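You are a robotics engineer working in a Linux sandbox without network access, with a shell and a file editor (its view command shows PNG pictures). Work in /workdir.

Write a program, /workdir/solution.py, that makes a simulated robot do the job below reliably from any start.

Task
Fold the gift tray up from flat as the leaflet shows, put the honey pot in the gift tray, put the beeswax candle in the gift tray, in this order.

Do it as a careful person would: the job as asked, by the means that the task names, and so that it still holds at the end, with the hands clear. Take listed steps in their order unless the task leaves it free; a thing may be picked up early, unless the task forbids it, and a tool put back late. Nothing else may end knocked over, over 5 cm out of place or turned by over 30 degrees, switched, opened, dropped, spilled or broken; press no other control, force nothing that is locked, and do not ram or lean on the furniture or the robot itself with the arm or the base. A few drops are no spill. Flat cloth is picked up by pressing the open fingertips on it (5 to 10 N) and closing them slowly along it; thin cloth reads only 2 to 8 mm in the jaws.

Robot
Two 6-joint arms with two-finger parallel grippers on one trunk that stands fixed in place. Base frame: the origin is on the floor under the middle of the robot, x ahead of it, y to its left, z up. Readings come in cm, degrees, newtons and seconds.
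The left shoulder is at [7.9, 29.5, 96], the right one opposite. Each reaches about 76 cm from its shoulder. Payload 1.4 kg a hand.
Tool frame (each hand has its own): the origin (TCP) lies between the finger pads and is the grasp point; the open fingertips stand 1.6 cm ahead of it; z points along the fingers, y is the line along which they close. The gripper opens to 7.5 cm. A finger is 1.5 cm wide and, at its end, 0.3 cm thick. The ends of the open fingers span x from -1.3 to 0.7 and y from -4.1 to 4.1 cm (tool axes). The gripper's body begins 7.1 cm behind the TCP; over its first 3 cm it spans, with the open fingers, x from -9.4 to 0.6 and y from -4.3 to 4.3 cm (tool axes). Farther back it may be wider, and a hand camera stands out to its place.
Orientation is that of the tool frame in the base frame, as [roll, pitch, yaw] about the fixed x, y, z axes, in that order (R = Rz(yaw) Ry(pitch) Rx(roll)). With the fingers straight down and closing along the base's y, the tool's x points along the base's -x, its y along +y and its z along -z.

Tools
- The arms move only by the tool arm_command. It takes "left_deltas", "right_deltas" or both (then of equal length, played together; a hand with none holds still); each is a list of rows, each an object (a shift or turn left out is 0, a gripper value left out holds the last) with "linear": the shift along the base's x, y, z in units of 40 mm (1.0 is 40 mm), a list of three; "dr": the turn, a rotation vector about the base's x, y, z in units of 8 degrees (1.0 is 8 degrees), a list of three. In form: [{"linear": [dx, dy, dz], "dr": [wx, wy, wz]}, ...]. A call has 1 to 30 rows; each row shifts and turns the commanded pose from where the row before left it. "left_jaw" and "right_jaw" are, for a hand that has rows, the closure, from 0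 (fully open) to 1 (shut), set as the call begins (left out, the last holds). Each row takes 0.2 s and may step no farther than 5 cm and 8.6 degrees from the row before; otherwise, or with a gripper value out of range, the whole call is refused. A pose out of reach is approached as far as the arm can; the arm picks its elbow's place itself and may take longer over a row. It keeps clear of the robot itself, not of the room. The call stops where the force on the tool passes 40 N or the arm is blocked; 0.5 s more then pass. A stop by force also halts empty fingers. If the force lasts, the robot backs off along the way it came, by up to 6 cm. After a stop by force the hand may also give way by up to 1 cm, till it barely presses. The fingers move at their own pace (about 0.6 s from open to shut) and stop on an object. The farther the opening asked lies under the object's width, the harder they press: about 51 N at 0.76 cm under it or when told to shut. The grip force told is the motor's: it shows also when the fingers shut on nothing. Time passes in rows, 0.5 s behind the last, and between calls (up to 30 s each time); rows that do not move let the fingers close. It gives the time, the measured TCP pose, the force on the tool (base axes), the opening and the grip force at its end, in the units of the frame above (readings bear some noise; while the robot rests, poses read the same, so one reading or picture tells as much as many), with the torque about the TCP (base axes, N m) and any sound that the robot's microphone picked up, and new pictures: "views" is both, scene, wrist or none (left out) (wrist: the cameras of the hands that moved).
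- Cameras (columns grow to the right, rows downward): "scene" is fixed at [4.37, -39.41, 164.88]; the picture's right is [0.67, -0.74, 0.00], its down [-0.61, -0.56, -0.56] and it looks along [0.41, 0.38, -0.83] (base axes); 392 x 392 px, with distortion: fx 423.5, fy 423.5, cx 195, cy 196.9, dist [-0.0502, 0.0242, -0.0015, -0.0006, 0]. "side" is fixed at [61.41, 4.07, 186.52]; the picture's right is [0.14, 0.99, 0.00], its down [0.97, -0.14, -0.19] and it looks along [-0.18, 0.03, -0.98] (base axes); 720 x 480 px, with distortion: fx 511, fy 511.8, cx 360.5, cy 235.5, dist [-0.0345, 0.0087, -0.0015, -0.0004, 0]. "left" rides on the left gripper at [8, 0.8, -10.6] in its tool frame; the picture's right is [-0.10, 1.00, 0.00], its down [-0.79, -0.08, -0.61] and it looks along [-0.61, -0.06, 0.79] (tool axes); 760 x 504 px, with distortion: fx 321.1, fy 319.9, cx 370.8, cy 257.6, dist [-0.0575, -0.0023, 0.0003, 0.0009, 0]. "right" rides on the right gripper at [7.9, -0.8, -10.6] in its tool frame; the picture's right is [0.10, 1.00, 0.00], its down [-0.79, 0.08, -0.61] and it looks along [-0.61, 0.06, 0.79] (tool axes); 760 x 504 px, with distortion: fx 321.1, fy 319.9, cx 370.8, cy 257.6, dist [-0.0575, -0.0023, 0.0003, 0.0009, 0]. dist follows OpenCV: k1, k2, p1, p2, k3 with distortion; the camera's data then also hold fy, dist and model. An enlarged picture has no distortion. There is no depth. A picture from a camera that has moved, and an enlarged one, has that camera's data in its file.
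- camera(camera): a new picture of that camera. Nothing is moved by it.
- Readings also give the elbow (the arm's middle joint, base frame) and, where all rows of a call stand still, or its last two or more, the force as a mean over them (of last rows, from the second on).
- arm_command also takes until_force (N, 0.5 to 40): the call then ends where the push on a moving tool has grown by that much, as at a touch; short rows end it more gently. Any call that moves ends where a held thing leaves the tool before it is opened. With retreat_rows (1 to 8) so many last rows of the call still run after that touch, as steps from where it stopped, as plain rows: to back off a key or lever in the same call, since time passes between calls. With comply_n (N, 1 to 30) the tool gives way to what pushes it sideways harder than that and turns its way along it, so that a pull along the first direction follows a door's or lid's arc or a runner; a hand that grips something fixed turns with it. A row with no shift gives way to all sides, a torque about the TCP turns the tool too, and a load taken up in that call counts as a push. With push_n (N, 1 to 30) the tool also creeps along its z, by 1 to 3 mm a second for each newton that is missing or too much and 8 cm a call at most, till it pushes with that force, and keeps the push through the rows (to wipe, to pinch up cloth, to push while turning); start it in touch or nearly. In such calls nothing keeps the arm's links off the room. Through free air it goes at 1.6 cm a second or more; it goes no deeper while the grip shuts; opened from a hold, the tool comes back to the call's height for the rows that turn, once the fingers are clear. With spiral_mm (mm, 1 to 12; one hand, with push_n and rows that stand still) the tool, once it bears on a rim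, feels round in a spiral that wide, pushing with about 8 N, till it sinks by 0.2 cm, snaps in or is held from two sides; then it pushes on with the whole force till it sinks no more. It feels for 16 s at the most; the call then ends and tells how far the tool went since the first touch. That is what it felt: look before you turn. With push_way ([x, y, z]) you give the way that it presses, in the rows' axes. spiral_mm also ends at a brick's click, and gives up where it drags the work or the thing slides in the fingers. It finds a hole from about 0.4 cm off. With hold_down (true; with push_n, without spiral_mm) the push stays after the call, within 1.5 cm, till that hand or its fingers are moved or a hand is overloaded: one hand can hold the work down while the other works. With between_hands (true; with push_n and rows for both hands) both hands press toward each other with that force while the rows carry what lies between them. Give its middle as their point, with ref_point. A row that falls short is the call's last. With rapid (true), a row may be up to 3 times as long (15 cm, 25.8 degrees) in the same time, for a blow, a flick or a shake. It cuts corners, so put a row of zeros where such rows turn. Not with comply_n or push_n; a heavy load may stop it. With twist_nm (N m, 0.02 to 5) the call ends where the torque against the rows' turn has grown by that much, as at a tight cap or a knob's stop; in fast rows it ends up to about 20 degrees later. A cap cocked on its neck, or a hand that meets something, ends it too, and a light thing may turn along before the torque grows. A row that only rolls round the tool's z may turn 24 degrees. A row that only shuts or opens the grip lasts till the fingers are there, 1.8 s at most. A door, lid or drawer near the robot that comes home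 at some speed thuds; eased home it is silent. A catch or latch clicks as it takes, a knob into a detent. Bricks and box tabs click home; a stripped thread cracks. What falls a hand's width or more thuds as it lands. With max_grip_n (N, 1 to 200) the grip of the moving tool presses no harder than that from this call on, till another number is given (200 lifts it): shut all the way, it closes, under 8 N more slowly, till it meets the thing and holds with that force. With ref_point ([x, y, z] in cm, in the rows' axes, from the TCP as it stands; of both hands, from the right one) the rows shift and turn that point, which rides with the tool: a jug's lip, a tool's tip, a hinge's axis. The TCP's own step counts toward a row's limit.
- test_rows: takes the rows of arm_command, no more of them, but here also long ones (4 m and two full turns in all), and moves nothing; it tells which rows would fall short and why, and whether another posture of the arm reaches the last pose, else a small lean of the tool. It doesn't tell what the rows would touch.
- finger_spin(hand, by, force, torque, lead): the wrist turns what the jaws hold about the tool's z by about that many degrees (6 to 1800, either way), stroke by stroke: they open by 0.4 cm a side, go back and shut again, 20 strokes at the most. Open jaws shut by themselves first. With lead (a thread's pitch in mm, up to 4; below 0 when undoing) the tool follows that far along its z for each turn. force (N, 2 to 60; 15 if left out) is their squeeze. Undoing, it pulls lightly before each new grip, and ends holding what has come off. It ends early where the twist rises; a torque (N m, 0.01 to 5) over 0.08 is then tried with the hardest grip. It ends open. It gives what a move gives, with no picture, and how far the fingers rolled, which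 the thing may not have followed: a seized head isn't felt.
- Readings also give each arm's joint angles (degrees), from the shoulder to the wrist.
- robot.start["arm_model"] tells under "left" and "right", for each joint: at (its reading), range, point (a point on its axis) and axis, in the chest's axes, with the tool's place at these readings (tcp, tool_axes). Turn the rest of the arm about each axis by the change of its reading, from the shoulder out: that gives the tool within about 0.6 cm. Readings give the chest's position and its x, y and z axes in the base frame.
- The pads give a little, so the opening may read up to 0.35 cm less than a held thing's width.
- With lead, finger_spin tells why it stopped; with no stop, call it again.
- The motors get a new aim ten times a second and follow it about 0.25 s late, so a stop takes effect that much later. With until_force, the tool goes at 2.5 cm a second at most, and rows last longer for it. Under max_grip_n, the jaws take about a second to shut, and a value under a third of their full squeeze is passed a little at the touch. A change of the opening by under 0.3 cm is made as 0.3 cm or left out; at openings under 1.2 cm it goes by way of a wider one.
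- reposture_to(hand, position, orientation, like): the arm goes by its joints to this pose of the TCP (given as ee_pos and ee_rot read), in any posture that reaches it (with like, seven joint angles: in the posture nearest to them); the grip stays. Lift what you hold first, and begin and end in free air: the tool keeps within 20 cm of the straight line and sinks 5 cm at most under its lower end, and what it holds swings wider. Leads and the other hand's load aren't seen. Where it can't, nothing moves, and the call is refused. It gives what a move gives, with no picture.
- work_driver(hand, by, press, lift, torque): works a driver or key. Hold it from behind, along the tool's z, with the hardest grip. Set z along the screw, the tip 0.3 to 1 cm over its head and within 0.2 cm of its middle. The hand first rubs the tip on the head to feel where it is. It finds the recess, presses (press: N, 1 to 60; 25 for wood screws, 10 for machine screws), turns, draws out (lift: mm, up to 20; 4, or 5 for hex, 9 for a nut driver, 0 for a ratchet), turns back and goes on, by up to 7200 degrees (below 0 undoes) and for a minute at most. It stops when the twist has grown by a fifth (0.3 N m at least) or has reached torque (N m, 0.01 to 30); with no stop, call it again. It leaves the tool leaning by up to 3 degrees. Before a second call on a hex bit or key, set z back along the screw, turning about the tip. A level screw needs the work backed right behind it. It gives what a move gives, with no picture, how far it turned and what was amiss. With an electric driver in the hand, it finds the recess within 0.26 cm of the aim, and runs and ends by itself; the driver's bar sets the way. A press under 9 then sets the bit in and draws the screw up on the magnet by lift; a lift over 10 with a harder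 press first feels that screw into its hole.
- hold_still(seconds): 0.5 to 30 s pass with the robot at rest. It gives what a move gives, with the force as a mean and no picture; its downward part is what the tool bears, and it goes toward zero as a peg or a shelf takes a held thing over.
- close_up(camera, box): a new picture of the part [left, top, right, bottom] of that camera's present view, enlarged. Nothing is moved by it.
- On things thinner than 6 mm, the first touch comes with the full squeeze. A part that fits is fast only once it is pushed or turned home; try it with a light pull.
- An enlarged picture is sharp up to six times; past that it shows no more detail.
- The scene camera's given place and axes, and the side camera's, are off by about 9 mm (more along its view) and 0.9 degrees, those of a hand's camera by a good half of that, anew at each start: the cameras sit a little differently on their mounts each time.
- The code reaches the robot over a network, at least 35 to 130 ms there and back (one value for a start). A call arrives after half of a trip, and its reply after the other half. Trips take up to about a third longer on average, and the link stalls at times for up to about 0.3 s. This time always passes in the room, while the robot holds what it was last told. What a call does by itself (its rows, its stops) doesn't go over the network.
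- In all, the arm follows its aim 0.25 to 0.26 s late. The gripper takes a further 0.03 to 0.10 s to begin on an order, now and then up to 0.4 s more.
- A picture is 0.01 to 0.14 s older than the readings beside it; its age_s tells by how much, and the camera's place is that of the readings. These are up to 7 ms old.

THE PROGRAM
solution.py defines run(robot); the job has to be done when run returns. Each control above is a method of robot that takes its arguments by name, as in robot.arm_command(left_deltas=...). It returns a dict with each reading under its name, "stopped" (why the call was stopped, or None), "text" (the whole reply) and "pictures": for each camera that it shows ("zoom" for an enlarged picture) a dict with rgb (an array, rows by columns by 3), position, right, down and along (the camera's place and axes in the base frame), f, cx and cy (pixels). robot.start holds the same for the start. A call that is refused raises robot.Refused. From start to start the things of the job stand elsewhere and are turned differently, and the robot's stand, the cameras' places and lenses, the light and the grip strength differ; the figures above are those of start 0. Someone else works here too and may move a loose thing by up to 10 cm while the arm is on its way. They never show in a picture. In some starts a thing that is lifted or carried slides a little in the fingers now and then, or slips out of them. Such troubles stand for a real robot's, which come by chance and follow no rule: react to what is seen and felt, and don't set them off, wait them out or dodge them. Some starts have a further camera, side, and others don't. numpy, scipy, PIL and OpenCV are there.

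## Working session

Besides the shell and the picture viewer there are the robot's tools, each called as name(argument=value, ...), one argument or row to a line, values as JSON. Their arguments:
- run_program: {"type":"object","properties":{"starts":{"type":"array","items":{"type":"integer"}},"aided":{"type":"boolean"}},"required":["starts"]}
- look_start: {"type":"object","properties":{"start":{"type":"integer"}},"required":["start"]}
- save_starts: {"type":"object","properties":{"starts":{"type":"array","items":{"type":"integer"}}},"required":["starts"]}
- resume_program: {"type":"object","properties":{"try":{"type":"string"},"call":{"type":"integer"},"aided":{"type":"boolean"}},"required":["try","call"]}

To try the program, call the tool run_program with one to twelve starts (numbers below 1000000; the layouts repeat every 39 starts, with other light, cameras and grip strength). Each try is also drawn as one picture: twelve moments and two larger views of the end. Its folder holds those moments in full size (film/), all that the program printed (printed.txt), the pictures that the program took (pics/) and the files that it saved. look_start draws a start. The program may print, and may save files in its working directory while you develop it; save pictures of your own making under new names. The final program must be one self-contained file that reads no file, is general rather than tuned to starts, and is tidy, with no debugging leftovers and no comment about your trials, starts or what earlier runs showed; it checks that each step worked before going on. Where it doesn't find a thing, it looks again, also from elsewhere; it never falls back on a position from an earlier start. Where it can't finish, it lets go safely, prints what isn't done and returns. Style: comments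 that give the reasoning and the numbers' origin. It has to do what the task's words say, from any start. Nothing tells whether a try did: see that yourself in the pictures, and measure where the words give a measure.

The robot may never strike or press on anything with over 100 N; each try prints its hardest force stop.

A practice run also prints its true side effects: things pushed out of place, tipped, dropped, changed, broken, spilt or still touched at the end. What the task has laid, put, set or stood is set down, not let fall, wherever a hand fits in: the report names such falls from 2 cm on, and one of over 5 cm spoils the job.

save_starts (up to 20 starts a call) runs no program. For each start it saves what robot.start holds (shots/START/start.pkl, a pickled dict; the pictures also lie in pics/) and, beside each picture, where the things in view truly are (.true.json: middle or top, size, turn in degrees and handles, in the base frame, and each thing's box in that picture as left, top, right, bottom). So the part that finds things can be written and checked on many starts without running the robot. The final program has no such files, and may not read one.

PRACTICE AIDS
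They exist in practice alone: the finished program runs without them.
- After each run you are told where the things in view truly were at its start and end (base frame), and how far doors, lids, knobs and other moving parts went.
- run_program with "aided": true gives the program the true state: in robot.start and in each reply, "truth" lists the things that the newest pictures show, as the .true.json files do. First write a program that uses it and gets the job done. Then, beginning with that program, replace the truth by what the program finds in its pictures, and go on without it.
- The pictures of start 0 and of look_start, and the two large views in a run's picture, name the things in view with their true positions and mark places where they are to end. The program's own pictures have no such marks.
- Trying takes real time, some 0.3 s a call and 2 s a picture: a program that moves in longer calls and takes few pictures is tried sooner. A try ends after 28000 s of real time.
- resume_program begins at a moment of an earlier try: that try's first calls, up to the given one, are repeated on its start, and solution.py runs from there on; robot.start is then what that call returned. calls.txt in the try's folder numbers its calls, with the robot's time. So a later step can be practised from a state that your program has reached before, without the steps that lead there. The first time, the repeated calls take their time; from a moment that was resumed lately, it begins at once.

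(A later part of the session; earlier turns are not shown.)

```bash
cd /workdir && sed -n 1,300p src/f_job.py
```

```text
# ---------------------------------------------------------------- folding

# A crease keeps this part of a bend that is held for some seconds, less about 3 degrees.
KEPT, SETTING_TIME = 0.615, 4.0
# The ears fit under the rolled ends only if the long walls stand by themselves at 84 degrees or more.
WALL_ANGLE, EAR_ANGLE = 88.0, 88.0
# From 134 degrees on the roots of a wall's ears bear on the floor; this force takes it on to about 147.
CREASING_FORCE = 15.0
FIRST_BEND, DROOP, ROCK = 115.0, 10.0, 65.0
SCOOP_GAP, EAR_GAP, STRADDLE = 5.5, 5.0, 3.0
SLIDING_FORCE, PIN_FORCE = 5.0, 11.0
# The card's friction on the table, and the moment (N cm) of the blank's weight about the table's edge.
FRICTION, TIPPING_MOMENT = 0.55, 3.6
# Distances and directions from which the hands watch the tray; the later ones serve when it is not seen.
POSTS = (25, 90), (36, 90), (30, 60), (30, 115)
# The inner fingertip's way in rolling an end: u, z, the hand's tilt, the opening.
ROLL = [(20.0, 11.0, 22, 0.0), (19.5, 4.8, 22, 0.0), (17.0, 5.3, 22, 0.0), (15.0, 6.8, 22, 0.0), (13.0, 7.5, 22, 0.0),
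        (10.5, 7.5, 22, 5.0), (9.0, 7.5, 22, 5.0), (6.6, 7.2, 22, 5.0), (4.7, 6.0, 22, 5.0),
        (4.7, 4.4, 12, 4.5), (5.2, 3.0, 4, 3.9), (5.6, 1.8, 0, 3.5), (6.1, 0.9, 0, 3.0), (6.8, 0.8, 0, 2.2)]


def springs_back_to(bend):
    return KEPT * bend - 3


def overbend_for(angle):
    return (angle + 3) / KEPT


def leanings(tilts=(14, 28), step=45):
    """(tilt, tool axes) for a finger that only has to press."""
    return [(tilt, pointing(camera, tilt, way)) for camera in range(90, 271, 45)
            for tilt, way in [(0, 0), *itertools.product(tilts, range(0, 360, step))]]


def dragging(poses):
    """The poses after the first, each with the force that presses the card down and overcomes its friction."""
    return [pose.pressing(SLIDING_FORCE * (FRICTION * way / (length(way) + 0.05) - UP))
            for pose, way in zip(poses[1:], np.diff([pose.point for pose in poses], axis=0))]


class Folder(Mover):
    """The leaflet's steps. Each one looks before it touches the tray, and looks again at what it has done."""

    def __init__(self, robot):
        super().__init__(robot)
        self.presses = dict.fromkeys(SIGNS, 0)
        self.clicked = set()
        self.outcomes = [{}]

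    def survey(self):
        """Calibrates the arms on the flat blank, and finds it, the table's edge, the pot and the candle."""
        start = self.robot.start["pictures"]
        shots = [(arm, view, arm.joints_in(view)) for arm in self.arms for view in [View(start[arm.name])]]
        for arm in self.arms:
            self.synchronise(arm)
        # From the outside across the table, then back at its front edge, then forward at the things.
        stations = [((38, 27, 97), 110, 5, 0), ((30, 18, 93), 165, 15, 180), ((30, 27, 99), 180, 8, 0),
                    ((34, 36, 95), 200, 4, 180), ((33, 16, 96), 215, 4, 180)]
        for number, ((x, y, z), camera, tilt, way) in enumerate(stations):
            x, y = [x, y] + min(self.variety - 1, 1) * self.dice.uniform(0, 6, 2)
            self.travel({arm: Pose([x, y * arm.side, z], pointing(camera * arm.side, tilt, way)) for arm in self.arms},
                        gaps=dict.fromkeys(self.arms, OPEN))
            shots += [(arm, *self.picture(arm)) for arm in self.arms]
            if number == 2:
                for arm in self.arms:
                    self.tracker.seat_camera(arm, [view for owner, view, _ in shots if owner is arm])
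            if number >= 2 and self.make_out(shots):
                return
        raise Failed("the blank, the table's edge, the pot or the candle was not found")

    def make_out(self, shots):
        """Tries to find everything in the survey's pictures, taking the newest ones first."""
        self.tray.state[[0, 1, 5]] = 42, 0, 0
        self.tray.state[:] = search([view for _, view, _ in shots[-2:]], self.tray, 26, 2.0, 90, 5.0).state
        self.tracker.doubt(10, 30)
        sights = []
        for arm, view, joints in shots[::-1]:
            if self.tracker.fit(arm, view, joints, 6, 10):
                sights.append((arm, view, joints))
        for arm, view, joints in sights:
            arm.place_camera(view, arm.true_pose(joints), arm.error)
        if not all(sum(owner is arm for owner, _, _ in sights) >= 2 for arm in self.arms):
            return False
        views = [view for _, view, _ in sights]
        self.edge = find_table_edge(views, self.tray)
        if self.edge is None:
            return False
        for name in SHAPES:
            self.things[name] = find_thing(name, views, self.tray, (self.edge + 4, -55), (self.edge + 40, 62))
        self.things = {name: foot for name, foot in self.things.items() if foot is not None}
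        return len(self.things) == len(SHAPES)

    def watching(self, arm, distance=25, way=90):
        """A pose beside the tray from which this hand's camera sees it in the clear half of its picture."""
        axes = pointing(180 + 15 * arm.side, 35, -way * arm.side)
        point = self.tray.middle - axes @ [-1, 0, distance]
        return self.above(arm, Pose([max(point[0], 30), *point[1:]], axes), CRUISE)

    def begin_alone(self, options, what, gap):
        """Brings a hand to the first pose of the best (score, arm, poses, ...), while the other watches from afar."""
        idle = {arm: self.watching(arm, 36) for arm in self.arms}
        paths, *chosen = self.choose([(score, {arm: poses, self.other(arm): [idle[self.other(arm)]] * len(poses)},
                                       arm, poses, *more) for score, arm, poses, *more in options], what)
        self.travel({arm: poses[0] for arm, poses in paths.items()}, gaps={chosen[0]: gap})
        return chosen

    def expect(self, hinges, *outcomes):
        """Notes the angles that a step may leave these creases at, the intended ones first."""
        angles = [*outcomes, [self.tray[hinge] for hinge in hinges]]
        self.outcomes = [dict(zip(hinges, np.atleast_1d(outcome))) for outcome in angles]

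    def review(self, *post):
        """Sets both hands to watch, and finds what has become of the tray and where the things now stand."""
        self.travel({arm: self.watching(arm, *post) for arm in self.arms})
        for arm in self.arms:
            if length(arm.pose.point - arm.aim.point) > 1.2 or length(turn_vector(arm.pose.axes @ arm.aim.axes.T)) > 2.2:
                self.synchronise(arm)
        self.tray.lay()
        self.tracker.doubt(0.8, 4, folds={hinge: 8 if hinge in self.outcomes[0] else 2.5 for hinge in HINGES})
        for e in self.clicked:
            # A locked end holds its ears and the long walls square, and hides the edges that would show it.
            for hinge in [("wall", s) for s in SIGNS] + [("ear", e, s) for s in SIGNS]:
                self.tray[hinge] = 89
                self.tracker.reset(36 + HINGES.index(hinge), 0.5)
        views = self.look(*self.arms, guesses=[self.tray.folded(outcome) for outcome in self.outcomes])
        self.outcomes = [{}]
        self.notice(views)
        edge = find_table_edge(views, self.tray)
        if edge is not None and abs(edge - self.edge) < 1.5:
            self.edge = edge

    def has_moved(self, *arms):
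        """Looks at the tray once more, and tells whether it is no longer where the hands were sent for it."""
        before = self.tray.copy()
        self.look(*arms)
        return length(self.tray.middle - before.middle) > 1.5 or abs(wrap(self.tray.yaw - before.yaw)) > 6

    # ---- sliding the flat blank

    def slide(self, stages):
        """Slides the flat blank through these states with a fingertip of each hand pressed on it."""
        tray = self.tray
        choices = {arm: [] for arm in self.arms}
        for arm, (u, v) in itertools.product(self.arms, itertools.product((-11.5, -6, 0, 6, 11.5), (-8.5, 0, 8.5))):
            points = np.array([stage.at(u, v, CARD) for stage in stages])
            if points[:, 0].min() > self.edge + 3 and (points[2] - stages[2].middle)[1] * arm.side > 4:
                # A finger that digs in as it is held back jams, and one that lifts loses the card.
                way = (points[-1] - points[0]) / (length(points[-1] - points[0]) + 1)
                postures = [(self.ease(arm, poses[::2]) - abs(arm.digs_in(poses[2], way)) - tilt / 150, poses)
                            for tilt, axes in leanings() for poses in [[touching(point, axes) for point in points]]]
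                choices[arm] += sorted(postures, key=lambda posture: -posture[0])[:4]
        # Fingers far apart and on opposite sides of the middle steer best.
        options = [(min(a, b, apart(left[::2], 0, right[::2], 0) - 5) + length(left[0].point - right[0].point) / 30
                    - length(left[0].point + right[0].point - 2 * tray.middle) / 20,
                    {arm: [poses[0].moved(4 * UP), poses[0], *dragging(poses)]
                     for arm, poses in zip(self.arms, (left, right))})
                   for (a, left), (b, right) in itertools.product(*choices.values())]
        paths, = self.choose(options, "slide the blank")
        self.travel({arm: poses[0] for arm, poses in paths.items()}, gaps=dict.fromkeys(self.arms, 0.0))
        if self.has_moved(*self.arms):
            return
        self.press({arm: poses[1] for arm, poses in paths.items()}, SLIDING_FORCE)
        # The soft arms trail and the fingers creep, so what is still missing is seen and made up.
        goal, spots = stages[-1], {arm: tray.local(arm.pose.point) for arm in self.arms}
        for _ in range(5):
            spin, shift = wrap(goal.yaw - tray.yaw), goal.middle - tray.middle
            creep = max(length(tray.local(arm.pose.point) - spot) for arm, spot in spots.items())
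            if abs(spin) < 4 and length(shift) < 0.9 or creep > 3:
                break
            drags = {arm: dragging([Pose(arm.aim.turned(part * spin * UP, tray.middle).point + part * shift * [1, 1, 0],
                                         arm.aim.axes) for part in np.linspace(0, 1, 6)]) for arm in self.arms}
            if (min(self.room(arm, poses) for arm, poses in drags.items()) < 0.3 or self.objection(drags)
                    or max(length(arm.aim.point - arm.pose.point) for arm in self.arms) > 3.5):
                break
            self.move(drags, pace=1.5, rest=2)
            tray.move(0.85 * spin * UP, tray.middle, 0.85 * shift).lay()
            self.tracker.doubt(2, 10)
            self.look(*self.arms, span=4, loaded=True)
        self.move({arm: [arm.pose.moved(UP), arm.pose.moved([0, 2 * arm.side, 6])] for arm in self.arms}, pace=2.5, rest=1)

    def way_to_edge(self):
        """The next stages toward lying lengthwise to the robot, with one end flap out over the table's edge."""
        askew = wrap(self.tray.yaw, 180)
        # The robot's column, at x = 8.2, stops the blank's end, which is up to 21 cm from its middle.
        x = max(self.edge + (9 if abs(askew) < 40 else 13), 31)
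        plans = [self.tray.stages([x, lane], np.clip(-askew, -50, 50)) for lane in np.arange(-14, 15, 2)]
        # Both hands work best in the middle, but the blank must pass the pot and the candle.
        return max(plans, key=lambda plan: 10 * min(self.berth(*plan[1:]), 3) - abs(plan[-1].middle[1]))

    # ---- the creases

    def swing(self, arm, hinge, hold, angle):
        """Turns a gripped panel about its crease; the table holds the floor against it."""
        angles = np.linspace(self.tray.lay()[hinge], angle, int(abs(angle - self.tray[hinge]) / 12) + 2)
        self.go(arm, *[self.tray.folded({hinge: a}).place(hinge, hold) for a in angles[1:]], pace=0.9, rest=1)
        self.tray[hinge] = angle

    def crease(self, arm, hinge, hold, bend):
        """Overbends a gripped panel, follows it back to where it stands by itself, and lets go."""
        self.swing(arm, hinge, hold, bend)
        self.wait(SETTING_TIME)
        self.swing(arm, hinge, hold, springs_back_to(bend))
        self.let_go(arm)

    def pinch(self, arm):
        self.grip(arm, 0)
        # The card reads 0.2 cm in the jaws.
        if arm.gap < 0.08:
            raise Failed("the fingers missed the card")

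    def let_go(self, arm):
        self.grip(arm, STRADDLE)
        self.go(arm, arm.aim.back(4.5), pace=1.5)

    def wall_holds(self, s, places=(-3, 0, 3), leans=(-30, -15, 0, 15, 30)):
        return [on_panel(u, s * (WALL_HINGE + 2.3), lean - 90 * s, flip)
                for u in places for lean in leans for flip in SIGNS]

    def scoops(self, hand, s, places):
        """The three best ways (score, poses) for a hand to slip a finger under a flat wall and swing it up."""
        tray, wall, ways = self.tray, ("wall", s), []
        for hold in self.wall_holds(s, places):
            swing = [tray.folded({wall: a}).place(wall, hold) for a in (35, 80, FIRST_BEND, springs_back_to(FIRST_BEND))]
            # The lower fingertip goes 2.4 cm in under the wall, clear of the table, where it would jam.
            entry = touching(tray.at(hold.point[0], s * (WALL_EDGE - 2.4), 0.6), swing[0].axes, SCOOP_GAP)
            outside = entry.moved(4.5 * s * tray.axes[:, 1])
            poses = [outside.moved(3 * UP), outside, entry]
            ways.append((min(self.ease(hand, poses, SCOOP_GAP), self.ease(hand, swing)),
                         poses + swing[1:] + [swing[-1].back(4.5)]))
        return sorted(ways, key=lambda way: -way[0])[:3]

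    def in_turn(self, hand, scoop, helper, poses):
        """Both hands' poses in step: one waits under the wall till its helper has left, and then swings it."""
        poses = poses + [poses[0], self.above(helper, poses[0], CRUISE), self.watching(helper)]
        return {hand: scoop[:2] + scoop[2:3] * (len(poses) - 2) + scoop[3:],
                helper: poses + [self.watching(helper, 36)] * len(scoop[3:])}

    def scoop(self, hand, wall, entry, pivot, axis, tip):
        """Has the blank tipped about an axis by tip(degrees) till a wall's edge is up, and goes in under it."""
        tray, flat = self.tray, self.tray.copy()
        spot = wall, flat.local(entry.point)[0], wall[1] * WALL_EDGE
        rate = np.radians(np.cross(axis, flat.face(*spot)[0] - pivot)[2])
        # The edge should be 2 cm up; the fingertip just gets under it at 1.4.
        for least in 2.0, 2.0, 1.8, 1.6, 1.4, 1.4:
            edge = tray.face(*spot)[0]
            if least < edge[2] - TABLE < 4.4:
                self.go(hand, entry.moved((edge - flat.face(*spot)[0]) * [1, 1, 0]), pace=0.8)
                tray.state[:] = flat.state
                return
            more = np.clip((TABLE + 3.0 - edge[2]) / rate, -6, 12)
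            tip(more)
            tray.move(more * axis, pivot)
            self.tracker.doubt(0.7, 2, 4, dict.fromkeys(HINGES, 3.0))
            self.look(hand, self.other(hand), guesses=[tray.copy().move(a * axis, pivot) for a in (0, -4, 4, -8, 8)])
        raise Failed("the blank did not tip up")

    def stand_up(self, hand, wall):
        """Shuts the fingers on the wall that lies on the lower one, and folds it."""
        self.expect([wall], springs_back_to(FIRST_BEND) - 5, 45, 22)
        self.pinch(hand)
        self.tray[wall] = 30
        self.tracker.doubt(1.0, 3, 3, {wall: 5})
        self.look(self.other(hand), loaded=True)
        self.go(self.other(hand), self.watching(self.other(hand), 36), pace=3)
        self.crease(hand, wall, self.tray.hold_of(wall, hand.pose), FIRST_BEND)

    def seesaw_presses(self, presser, s):
        """(score, poses, lever) for pressing the end flap down beyond the table's edge, off its side s."""
        tray = self.tray
        for lever, v, tilt in itertools.product((2.6, 1.9, 1.5, 1.2, 0.9, 0.6), (2.5, 4.5), (15, 21, 26, 30)):
            point = tray.at(0, -s * v, CARD)
            point += tray.axes[:, 0] * (self.edge - lever - point[0]) / tray.axes[0, 0]
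            touch = touching(point, pointing(180, tilt, 180))
            poses = [touch.moved([3.5, 0, 3]), touch, touch.moved(-0.25 * lever * UP).pressing(-TIPPING_MOMENT / lever * UP),
                     touch.moved([0.4, 0, 0.4])]
            # The edge is known to about 0.5 cm. The robot's guard lets a hand nearer the more it leans
            # back, but from 21 degrees on the gripper's wide root is in the way of the rising blank.
            promise = np.exp(-0.5 / lever ** 2 - (max(tilt - 21, 0) / 15) ** 2)
            yield promise * min(self.ease(presser, poses) + 1, 2), poses, lever

    def first_wall(self):
        """Seesaws the blank on the table's edge to get under a long wall, and folds that."""
        far, options = np.sign(self.tray.axes[0, 0]), []
        for hand in self.arms:
            presser, s = self.other(hand), int(far * hand.side)
            for (a, scoop), (b, press, lever) in itertools.product(self.scoops(hand, s, (3 * far, 5.5 * far)),
                                                                   self.seesaw_presses(presser, s)):
                a = min(a, apart(scoop[1:3], SCOOP_GAP, press[1:3], 0) - 3, 2)
                options.append((min(a, 1 + a / 10) * max(b, 0), self.in_turn(hand, scoop, presser, press),
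                                hand, ("wall", s), lever))
        paths, hand, wall, lever = self.choose(options, "seesaw the blank")
        presser = self.other(hand)
        self.travel({arm: poses[0] for arm, poses in paths.items()}, gaps={hand: SCOOP_GAP, presser: 0})
        if self.has_moved(*self.arms):
            return
        self.move({arm: poses[1:2] for arm, poses in paths.items()}, pace=0.5)
```

```bash
cd /workdir && sed -n 300,600p src/f_job.py
```

```text
        def tip(more):
            force = np.clip(TIPPING_MOMENT / lever * more / 10 - presser.force[2], 0, 12)
            self.go(presser, presser.aim.moved(-lever * sin(more) * UP).pressing(-force * UP), pace=0.3, rest=1)

        self.scoop(hand, wall, paths[hand][2], np.array([self.edge, 0, TABLE]), -LEFT, tip)
        self.go(presser, *paths[presser][3:5], pace=0.5)
        self.travel({presser: self.watching(presser)})
        self.stand_up(hand, wall)

    def take(self, arm, panel, hold):
        """Goes down over a standing panel from just above it and grips it. Returns the grip as it came out."""
        pose = self.tray.place(panel, hold)
        self.go(arm, pose.back(4.5), pose)
        self.pinch(arm)
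        return self.tray.hold_of(panel, arm.pose)

    def second_wall(self, s):
        """Tips the blank up by the standing wall to get under the other one, and folds that."""
        tray, standing, options = self.tray, ("wall", -s), []
        pivot, axis = tray.at(0, -s * WALL_HINGE), s * tray.axes[:, 0]
        for hand in self.arms:
            holder = self.other(hand)
            for (a, scoop), hold in itertools.product(self.scoops(hand, s, (-3, 0, 3)), self.wall_holds(-s)):
                pose = tray.place(standing, hold)
                poses = [pose.back(4.5), pose, pose.turned(24 * axis, pivot)]
                b = min(self.ease(holder, poses, STRADDLE), apart(scoop[:3], SCOOP_GAP, poses, STRADDLE) - 5)
                options.append((min(a, b) + (a + b) / 10, self.in_turn(hand, scoop, holder, poses), hand, hold))
        paths, hand, hold = self.choose(options, "tip the blank up")
        holder, before = self.other(hand), tray.copy()
        self.travel({arm: poses[0] for arm, poses in paths.items()}, gaps={hand: SCOOP_GAP, holder: STRADDLE})
        if self.has_moved(*self.arms):
            return
        outside, entry = tray.follow(before, paths[hand][1:3])
        self.go(hand, outside)
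        self.take(holder, standing, hold)
        upright = holder.aim

        def tip(more):
            self.go(holder, holder.aim.turned(more * axis, pivot), pace=0.6, rest=1)

        # The crease opens by some degrees before it bears the blank's weight.
        tip(DROOP)
        tray[standing] -= DROOP
        self.scoop(hand, ("wall", s), entry, pivot, axis, tip)
        self.go(holder, upright, pace=0.6)
        tray[standing] += DROOP
        self.let_go(holder)
        self.travel({holder: self.watching(holder)})
        self.stand_up(hand, ("wall", s))

    def comfort(self, tray):
        """How well a crosswise tray lies: the hands need 10 cm round its ears, and reach best at x = 35, y = 0."""
        ears = np.array([tray.at(12 * e, WALL_HINGE * s) for e in SIGNS for s in SIGNS])
        room = min(length(ears - foot).min() for foot in self.things.values())
        return min(room, 10) / 2 - (tray.middle[1] / 8) ** 2 - abs(tray.middle[0] - 35) / 8

    def ways_across(self):
        """The stages of the best ways to lie crosswise, turning either way, so that each hand has one end."""
        places = list(itertools.product(np.maximum([32, 35, 38], self.edge + 7), range(-8, 11, 2)))
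        return [max((self.tray.stages(place, spin) for place in places),
                    key=lambda plan: min(self.berth(*plan[1:]), 3) + self.comfort(plan[-1]))
                for spin in wrap(np.array([90, -90]) - self.tray.yaw) if abs(spin) < 110]

    def lies_across(self):
        return (abs(wrap(self.tray.yaw - 90, 180)) < 15
                and all(self.comfort(stages[-1]) < self.comfort(self.tray) + 0.5 for stages in self.ways_across()))

    def turn_across(self):
        """Drags the tray round by a wall; where the wrist can't do all of the turn, half of it is done."""
        tray, options = self.tray, []
        for stages, count, s, upright in itertools.product(self.ways_across(), (5, 3), SIGNS, (0, 1)):
            wall, berth = ("wall", s), min(self.berth(*stages[1:]), 3)
            held = [stage.folded({wall: max(tray[wall], 85 * upright)}) for stage in stages[:count]]
            for arm, hold in itertools.product(self.arms, self.wall_holds(s, (0,))):
                poses = [stage.place(wall, hold) for stage in [tray, *held[::2], stages[count - 1]]]
                poses = [poses[0].back(4.5)] + poses + [poses[-1].back(4.5)]
                room = min(self.ease(arm, poses, STRADDLE), berth, 1.5)
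                if room > 0.2:
                    score = min(room, 0.8) * count + (room + berth + self.comfort(stages[-1])) / 4
                    options.append((score, arm, poses, wall, hold, held))
        arm, _, wall, hold, held = self.begin_alone(options, "turn the tray", STRADDLE)
        if self.has_moved(*self.arms):
            return
        hold = self.take(arm, wall, hold)
        self.go(arm, *[stage.place(wall, hold).moved(0.7 * UP) for stage in [tray, *held[1:]]])
        tray.state[:6] = held[-1].state[:6]
        self.go(arm, tray.place(wall, hold), pace=0.5)
        self.let_go(arm)

    def pin(self, works, spots, swept, what, gap):
        """Chooses among (score, arm, poses, ...) for one hand, and pins the floor at one of the spots with the other.

        The pinning hand keeps clear of the tray as it is and as it will be (swept). Returns the
        working hand, which is then at its first pose, its poses and the rest; None if the tray has moved.
        """
        tray, options, walls = self.tray, [], self.tray.rim("floor")
        for worker in self.arms:
            holder = self.other(worker)
            best = sorted((work for work in works if work[1] is worker and work[0] > 0), key=lambda work: -work[0])[:6]
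            for spot, (tilt, axes) in itertools.product(spots, leanings((14, 21, 28, 35), 30)) if best else ():
                touch = touching(tray.at(*spot, CARD), axes)
                pin = [touch.moved(7.5 * UP), touch]
                b = min(2 * finger_room(touch, 0, walls) - 0.5, self.spare(holder, pin))
                if b > 0:
                    b = min(b, self.ease(holder, pin, 0, tray), self.ease(holder, pin[1:], 0, swept))
                for a, _, poses, *more in best if b > 0.1 else ():
                    c = apart(poses, gap, pin[1:], 0) - 5
                    options.append((min(a, b, c) + (a + b + min(c, 3)) / 10 - tilt / 80,
                                    {worker: poses, holder: pin + [touch.pressing(-PIN_FORCE * UP)] * (len(poses) - 2)},
                                    worker, *more))
        paths, worker, *more = self.choose(options, what)
        holder, before = self.other(worker), tray.copy()
        self.travel({arm: poses[0] for arm, poses in paths.items()}, gaps={worker: gap, holder: 0})
        if self.has_moved(*self.arms):
            return None
        touch, = tray.follow(before, paths[holder][1:2])
        self.press({holder: touch}, PIN_FORCE)
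        self.tracker.doubt(0.3, 1.5)
        self.look(worker)
        return worker, tray.follow(before, paths[worker]), *more

    def unpin(self, holder):
        self.go(holder, holder.pose, holder.pose.moved(7.5 * UP), pace=2)

    def set_wall(self, s):
        """Pushes a wall over the floor and presses its crease, so that it stands upright afterward."""
        tray, wall, works = self.tray, ("wall", s), []
        bend, inward = overbend_for(WALL_ANGLE), -s * tray.axes[:, 1]
        top = np.array([tray.face(wall, u, s * WALL_EDGE)[0] for u in np.arange(-6, 6, 0.3)])
        # The push is square to the overbent wall. A wall that has been pressed before and still leans needs more.
        push = (CREASING_FORCE + 1.5 * self.presses[s]) * (0.47 * inward - 0.88 * UP)
        for arm, u, (tilt, axes) in itertools.product(self.arms, (-3, 3), leanings((20, 35))):
            if axes[:, 2] @ inward > -0.01 and tray.at(u, 0)[1] * arm.side > tray.middle[1] * arm.side:
                faces = [tray.folded({wall: a}).face(wall, u, s * (WALL_HINGE + 4.1)) for a in np.linspace(tray[wall], bend, 9)]
                arc = [touching(point, axes, 0, normal) for point, normal in faces]
                poses = [arc[0].moved(5 * UP - 2.5 * inward), arc[0].moved(-2.5 * inward)] + arc
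                # A flank that overhangs the wall's top edge would jam on it.
                flank = min(finger_room(arc[0], 0, top) + 0.5, 0.3)
                room = min(self.ease(arm, poses, 0, tray, wall), 2)
                works.append((min(room + axes[:, 2] @ inward, 3 * room, 1.5 + 4 * flank), arm, poses + [arc[-1].pressing(push)]))
        taken = self.pin(works, [(u, -2.5 * s) for u in (-5, 5)], tray.folded({wall: bend}), "push a wall over", 0)
        if taken:
            arm, (*poses, _) = taken
            self.expect([wall, ("ear", 1, s), ("ear", -1, s)], (WALL_ANGLE, -13, -13), (94, -35, -35), (78, 0, 0))
            self.go(arm, *poses[:3], pace=0.8, rest=1)
            self.insist(arm, poses[3:], 5.5)
            self.presses[s] += 1
            self.go(arm, poses[-1].pressing(push))
            self.wait(SETTING_TIME)
            self.go(arm, poses[-1], *poses[-3::-2], poses[0])
            self.unpin(self.other(arm))

    def arm_at(self, e):
        """The arm on the side of this end of the crosswise tray."""
        return self.arm(e * self.tray.axes[1, 0])

    def fold_ear(self, e, s):
        """Grips an ear from above and swings it in across the end."""
        tray, arm, ear, works = self.tray, self.arm_at(e), ("ear", e, s), []
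        # The whole swing is more than the wrist can roll, so one finger pushes the ear as far as 20 degrees.
        angles = np.linspace(max(tray[ear], 20), overbend_for(EAR_ANGLE), 5)
        for lean, flip in itertools.product((-30, -15, 0, 15, 30), SIGNS):
            hold = on_panel(e * (EAR_HINGE + 3.7), s * (WALL_HINGE + 2.5), lean - 90 * s, flip)
            swing = [tray.folded({ear: a}).place(ear, hold) for a in angles]
            astride = Pose(tray.place(ear, hold).point, swing[0].axes)
            poses = [astride.moved(4.5 * UP), astride] + swing
            works.append((min(self.ease(arm, poses[:2], EAR_GAP, tray), self.ease(arm, swing, 0.3, tray, ear)),
                          arm, poses, hold))
        places = (6, 11.5) if tray["outer", -e] < 10 else (6,)
        taken = self.pin(works, [(-e * u, v) for u in places for v in (-2, 2)], tray, "fold an ear", EAR_GAP)
        if taken:
            _, poses, hold = taken
            self.expect([ear], EAR_ANGLE, 65, 45, 22)
            self.go(arm, *poses[:3])
            self.pinch(arm)
            tray[ear] = angles[0]
            hold = tray.hold_of(ear, arm.pose)
            tray["wall", s] = WALL_ANGLE
            self.crease(arm, ear, hold, angles[-1])
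            self.unpin(self.other(arm))

    def raise_end(self, e):
        """Rocks the tray up over the crease of an end flap, which lies on the table; the flap then stands off it."""
        tray, flap, options = self.tray, ("outer", e), []
        pivot, axis = tray.at(e * OUTER_HINGE, 0), e * tray.axes[:, 1]
        for arm, s in itertools.product(self.arms, SIGNS):
            for hold in self.wall_holds(s, leans=(-35, -20, -8, 8, 20, 35)):
                pose = tray.place(("wall", s), hold)
                poses = [pose.back(4.5)] + [pose.turned(a * axis, pivot) for a in np.linspace(0, ROCK, 4)]
                room = min(self.ease(arm, poses[:2], STRADDLE, tray, ("wall", s)), self.ease(arm, poses))
                options.append((room * max(-poses[-1].axes[2, 2], 0.1), arm, poses, ("wall", s), hold))
        arm, _, wall, hold = self.begin_alone(options, "rock the tray", STRADDLE)
        if self.has_moved(*self.arms):
            return
        self.expect([flap], springs_back_to(ROCK) - 5, 20)
        self.take(arm, wall, hold)
        pivot, axis = tray.at(e * OUTER_HINGE, 0), e * tray.axes[:, 1]
        poses = [arm.aim.turned(a * axis, pivot) for a in np.linspace(0, ROCK, 7)]
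        self.go(arm, *poses[1:], pace=0.9)
        self.wait(SETTING_TIME)
        self.go(arm, *poses[-2::-1], pace=0.9)
        self.let_go(arm)

    def roll_end(self, e):
        """Sweeps an end flap up and over with one finger while the other backs it, and seats its tabs."""
        tray, arm, works = self.tray, self.arm_at(e), []
        inward = angle_of(*(-e * tray.axes[:2, 0]))
        for camera in (90, -90):
            poses = []
            for u, z, tilt, gap in ROLL:
                axes = pointing(inward + camera, tilt, inward)
                closing = axes[:, 1] * np.sign(axes[:, 1] @ unit(inward))
                poses.append(Pose(tray.at(e * u, 0, z) - gap / 2 * closing, axes))
            works.append((min(self.ease(arm, poses[:5]), self.ease(arm, poses[5:], 5.0)), arm, poses))
        taken = self.pin(works, [(-e * u, v) for u in (4, 5, 6) for v in (-3, -1.5, 0, 1.5, 3)], tray, "roll an end", 0)
        if taken:
            self.heard = ""
            self.expect([("outer", e), ("top", e), ("inner", e)], (90, 90, 90), (52, 54, 58), (52, 54, 30), (52, 30, 5))
            for (*_, gap), pose in zip(ROLL[1:], taken[1][1:]):
                self.insist(arm, [pose], 4.0, gap=gap, pace=0.6)
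            self.seat_tabs(arm, e)
            self.unpin(self.other(arm))
            if "click" in self.heard:
                self.clicked.add(e)
                self.travel({self.other(arm): self.watching(self.other(arm))})
                self.level_top(arm, e)

    def seat_tabs(self, arm, e):
        """Pinches the rolled end shut and draws its inner wall down, which puts the tabs into their slots."""
        # The tabs scrape over the floor for their last 2 cm, and jam unless they are pushed from low down.
        for height in (0.9, 1.9, 1.4):
            pose = Pose(self.tray.at(e * EAR_HINGE, 0, height), arm.aim.axes)
            self.nudge(arm, pose, gap=0 if height < 1 else None)
            self.grip(arm, 0)
            # Lightly shut fingers slip on the outer wall and take the inner one down with them.
            self.grip(arm, 0, 6)
            self.nudge(arm, pose.moved(-0.5 * UP).pressing(-11 * UP), rest=2)
            self.nudge(arm, arm.pose)
            if "click" in self.heard:
                break
            self.grip(arm, 1.4)
        self.grip(arm, STRADDLE)
        self.go(arm, pose.moved(7 * UP), pace=1.5)

    def level_top(self, arm, e):
        """Presses the strip on top of a rolled end level, since its creases' friction leaves it 10 degrees short."""
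        # Turned by 40 degrees, the shut fingertips span the strip with half a cm to spare on either side.
        touches = [Pose(self.tray.at(e * (EAR_HINGE - 0.45), 0, END_HEIGHT), turn(spin * UP) @ arm.aim.axes)
                   for spin in (40, -40)]
        touch = max(touches, key=lambda pose: self.ease(arm, [pose]))
        self.go(arm, touch.moved(2.5 * UP), gap=0, pace=1.5)
        self.press({arm: touch}, 17)
        self.go(arm, arm.pose, touch.moved(3 * UP))

    def locked(self, e):
        return e in self.clicked and self.tray["outer", e] > 75

    def next_fold(self):
        """The leaflet's first step that is not done yet, as (method, arguments...); None when the tray stands."""
        tray = self.tray
        low, high = sorted(SIGNS, key=lambda s: tray["wall", s])
        open_ends = [e for e in SIGNS if not self.locked(e)]
        if tray["wall", high] < 40:
            stages = self.way_to_edge()
            there = (abs(stages[-1].middle - tray.middle)[:2] < [1.5, 4]).all() and abs(wrap(tray.yaw, 180)) < 7
            return (self.first_wall,) if there else (self.slide, stages)
        if tray["wall", low] < 40:
            return self.second_wall, low
        if open_ends and not self.lies_across():
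            return (self.turn_across,)
        # A wall seen edge-on may seem up to 8 degrees too low, which must not undo the work on its ears.
        if len(open_ends) == 2 and tray["wall", low] < (82 if max(tray["ear", e, low] for e in SIGNS) < 45 else 74):
            return self.set_wall, low
        todo = ([(self.fold_ear, e, s) for e in open_ends for s in SIGNS if not 78 < tray["ear", e, s] < 102]
                + [(self.raise_end, e) for e in open_ends if tray["outer", e] < 27]
                + [(self.roll_end, e) for e in open_ends])
        return todo[0] if todo else None
```

```bash
cd /workdir && cat src/g_fill.py; cat mk.py; ls dev
```

```text
# ---------------------------------------------------------------- filling the tray

# Each thing is gripped at this height: the pot at its middle, the domed candle where it is widest.
GRIP_HEIGHT = {"honey pot": 3.0, "beeswax candle": 1.4}
# The two stand this far from the middle of the tray, whose inside is 16 cm long.
SPOT = 3.6
# The pot's weight pulls the hand 1.5 cm under these heights.
LOW, OVER_THE_WALL, HOVER = 3.0, END_HEIGHT + 3.0, 9.5


def width_of(name):
    return 2 * SHAPES[name][..., 0].max()


class Job(Folder):
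    def ways_in(self, name):
        """(score, arm, poses) to pick a thing up, carry it low to the tray, lift it over the wall and set it down."""
        tray, foot, ways = self.tray, self.things[name], []
        arm = self.arm(foot[1] - tray.middle[1])
        spot = max((tray.at(u, 0, CARD) for u in (-SPOT, SPOT)),
                   key=lambda spot: sum(length(spot - self.things[other]) for other in self.placed) - length(spot - foot) / 10)
        outside = [point for point in np.linspace(foot, spot, 40) if (abs(tray.local(point)[:2]) > [14, 11]).any()]
        beside = [foot, *outside][-1]
        # The fingers lean only about their closing line, so that the pads lie flat on the thing's sides.
        for camera, tilt in itertools.product(range(0, 360, 20), (0, 12, 24, 36, 48)):
            grasp = Pose(foot + GRIP_HEIGHT[name] * UP, pointing(camera, tilt, camera + 180)).back(-0.7)
            pick = [grasp.back(HOVER), grasp]
            a = self.ease(arm, pick, OPEN, tray, name)
            for spin in range(-100, 101, 20) if a > 0 else ():
                carry = [grasp.turned(part * spin * UP, foot).moved(place - foot + lift * UP) for part, place, lift in (
                    (0.5, (foot + beside) / 2, LOW), (1, beside, LOW), (1, beside, OVER_THE_WALL),
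                    (1, spot, OVER_THE_WALL - CARD), (1, spot, 0))]
                b = self.ease(arm, carry, width_of(name) + 1.6, tray, name)
                ways.append((min(a, b) + (a + b) / 10 - tilt / 100 - abs(spin) / 500 if b > 0 else b, arm, pick + carry))
        return ways

    def seek(self, arm, name):
        """Looks for a thing that is not where it was, from several sides and ever farther round."""
        foot = self.things[name]
        for camera, shift in (180, 0), (180 - 60 * arm.side, 8), (180 + 60 * arm.side, -8):
            self.travel({arm: self.above(arm, Pose(foot + [-4, shift * arm.side, 0], pointing(camera)), CRUISE + 8)})
            if name in self.notice([self.picture(arm)[0]], 25):
                return
        raise Failed(f"the {name} was not seen")

    def put_in(self, name):
        """Stands the pot or the candle in the tray."""
        planned, shift = self.things[name], np.zeros(3)
        arm, (_, grasp, *carry) = self.begin_alone(self.ways_in(name), f"put the {name} in the tray", OPEN)
        # It may be moved while the hand is on its way, so the last look is from just above it.
        for distance in HOVER, 6.0:
            self.go(arm, grasp.moved(shift).back(distance), rest=1)
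            if name not in self.notice([self.picture(arm)[0]]):
                return self.seek(arm, name)
            shift = self.things[name] - planned
            if length(shift) > 2.5 or name in self.placed:
                return
        grasp = grasp.moved(shift)
        self.go(arm, grasp.back(6.0), grasp.back(1.5))
        self.go(arm, grasp, pace=0.4, rest=1)
        self.grip(arm, 0, 25)
        try:
            self.carry(arm, name, grasp, carry)
        except Failed:
            if self.holds(arm, name):
                self.go(arm, arm.pose, *self.route(arm, grasp.moved(2 * UP), grasp.point[2] + OVER_THE_WALL))
                self.set_down(arm, name, grasp)
            else:
                self.things[name] = np.array([*arm.pose.point[:2], TABLE])
            raise

    def holds(self, arm, name):
        return abs(arm.gap - width_of(name)) < 0.8

    def carry(self, arm, name, grasp, way):
        """Takes the gripped thing low over the table to the tray, then over its wall and down into it."""
        def go(*poses, **options):
            if not self.holds(arm, name):
                raise Failed(f"the {name} is not in the fingers")
            self.go(arm, *poses, **options)

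        before = self.tray.copy()
        go(grasp.moved(LOW * UP), pace=0.6)
        go(*way[:2], pace=1.5)
        self.look(self.other(arm))
        rise, over, down = self.tray.follow(before, way[2:])
        go(rise, over, rest=1)
        # The weight pulls the soft arm aside by up to a cm, which is made up before the narrow way down.
        down = down.moved((over.point - arm.pose.point) * [1, 1, 0])
        go(down.moved(2 * UP))
        go(down.moved(UP))
        self.set_down(arm, name, down)
        self.placed[name] = self.tray.local(self.things[name])

    def set_down(self, arm, name, pose):
        """Lowers the held thing till the surface bears it, which going 3 mm too far makes sure of, and lets go."""
        self.go(arm, pose.moved(-0.3 * UP), pace=0.3, rest=2)
        self.things[name] = np.array([*arm.pose.back(0.7).point[:2], TABLE])
        self.go(arm, Pose(arm.pose.point * [1, 1, 0] + arm.aim.point * UP, arm.aim.axes), gap=width_of(name) + 1.6, rest=3)
        self.go(arm, arm.aim.moved(OVER_THE_WALL * UP))

    def next_step(self):
        if len(self.things) < len(SHAPES):
            return (self.survey,)
        return self.next_fold() or next(((self.put_in, name) for name in SHAPES if name not in self.placed), None)

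    def back_off(self):
        """Opens what the fingers hold and takes both hands up and out of the work, as far as they will go."""
        for arm in self.arms:
            if 0.08 < arm.gap < OPEN - 0.3:
                with contextlib.suppress(Failed):
                    self.grip(arm, min(arm.gap + 2.0, OPEN))
        for arm in 2 * sorted(self.arms, key=lambda arm: -arm.pose.point[2]):
            # Straight back along the fingers is best; near the robot's body or the other hand it may be barred.
            for out in [arm.pose.back(3), *(arm.pose.moved([x, y * arm.side, 3]) for x, y in ((0, 0), (3, 0), (1, 3)))]:
                way = [self.above(arm, out, height) for height in (TABLE, TABLE + 9, CRUISE)]
                way.append(self.above(arm, way[-1].moved(max(26 - arm.side * out.point[1], 0) * arm.side * LEFT), CRUISE))
                with contextlib.suppress(Failed):
                    if length(arm.pose.point - way[-1].point) > 6 and not self.objection({arm: way}):
                        self.go(arm, *way, pace=1.5)
        for arm in self.arms:
            with contextlib.suppress(Failed):
                self.synchronise(arm)

    def attempt(self, action, *arguments):
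        """Does one step and gets clear if it goes wrong. Tells whether all went well."""
        try:
            action(*arguments)
        except Failed as failure:
            print(f"{action.__name__}: {failure}")
            self.back_off()
            return False
        return True

    def work(self):
        tries, failures = collections.Counter(), collections.Counter()
        while step := self.next_step():
            name = (step[0].__name__, *(part for part in step[1:] if isinstance(part, (int, str))))
            tries[name] += 1
            if tries[name] > (12 if step[0] == self.slide else 6):
                raise Failed(f"{name[0]} did not succeed")
            self.variety = 1 + 0.5 * failures[name]
            failures[name] += not self.attempt(*step)
            if self.edge is not None and not any(self.attempt(self.review, *post) for post in POSTS):
                raise Failed("the tray was lost from sight")


def run(robot):
    job = Job(robot)
    try:
        job.work()
        print("The tray is folded, with the honey pot and the beeswax candle in it.")
    except Failed as failure:
        left = [] if all(map(job.locked, SIGNS)) else ["folding the tray"]
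        left += [f"putting the {name} in" for name in SHAPES if name not in job.placed]
        print(f"Stopped because {failure}. Not done: {', '.join(left) or 'the last look at the result'}.")
import sys,glob,pickle,base64,zlib
# mk.py final | mk.py K1 [run K0]: builds solution.py
s=''.join(open(f).read() for f in sorted(glob.glob('src/*.py')))
if sys.argv[1]!='final':
    state,k0,n0='',0,0
    if len(sys.argv)>2:
        d=glob.glob(f'runs/{sys.argv[2]}*')[0]; k0=int(sys.argv[3]); b=open(f'{d}/state{k0}.pkl','rb').read(); n0=pickle.loads(b)[0]
        state=base64.b64encode(zlib.compress(b)).decode(); print('resume',d[5:],'call',n0)
    s+=open('dev/truth.py').read()+f'STATE={state!r}\nK0={k0}\nK1={sys.argv[1]}\nN0={n0}\n'+open('dev/hook.py').read()
import os
if os.environ.get("X"): s+=open("dev/"+os.environ["X"]+".py").read()
open('solution.py','w').write(s); compile(s,'solution.py','exec')
cam.py
dry.py
e1.py
e10.py
e11.py
e12.py
e13.py
e2.py
e3.py
e4.py
e5.py
e6.py
e7.py
e8.py
e9.py
ears.py
forces.py
hook.py
imp.py
kin.py
lib0.py
load.py
nofold.py
probe.py
probe2.py
refit.py
resurvey.py
t1.py
t2.py
t3.py
tfit.py
truth.py
w_ear.py
why.py
x1.py
x2.py
x3.py
```

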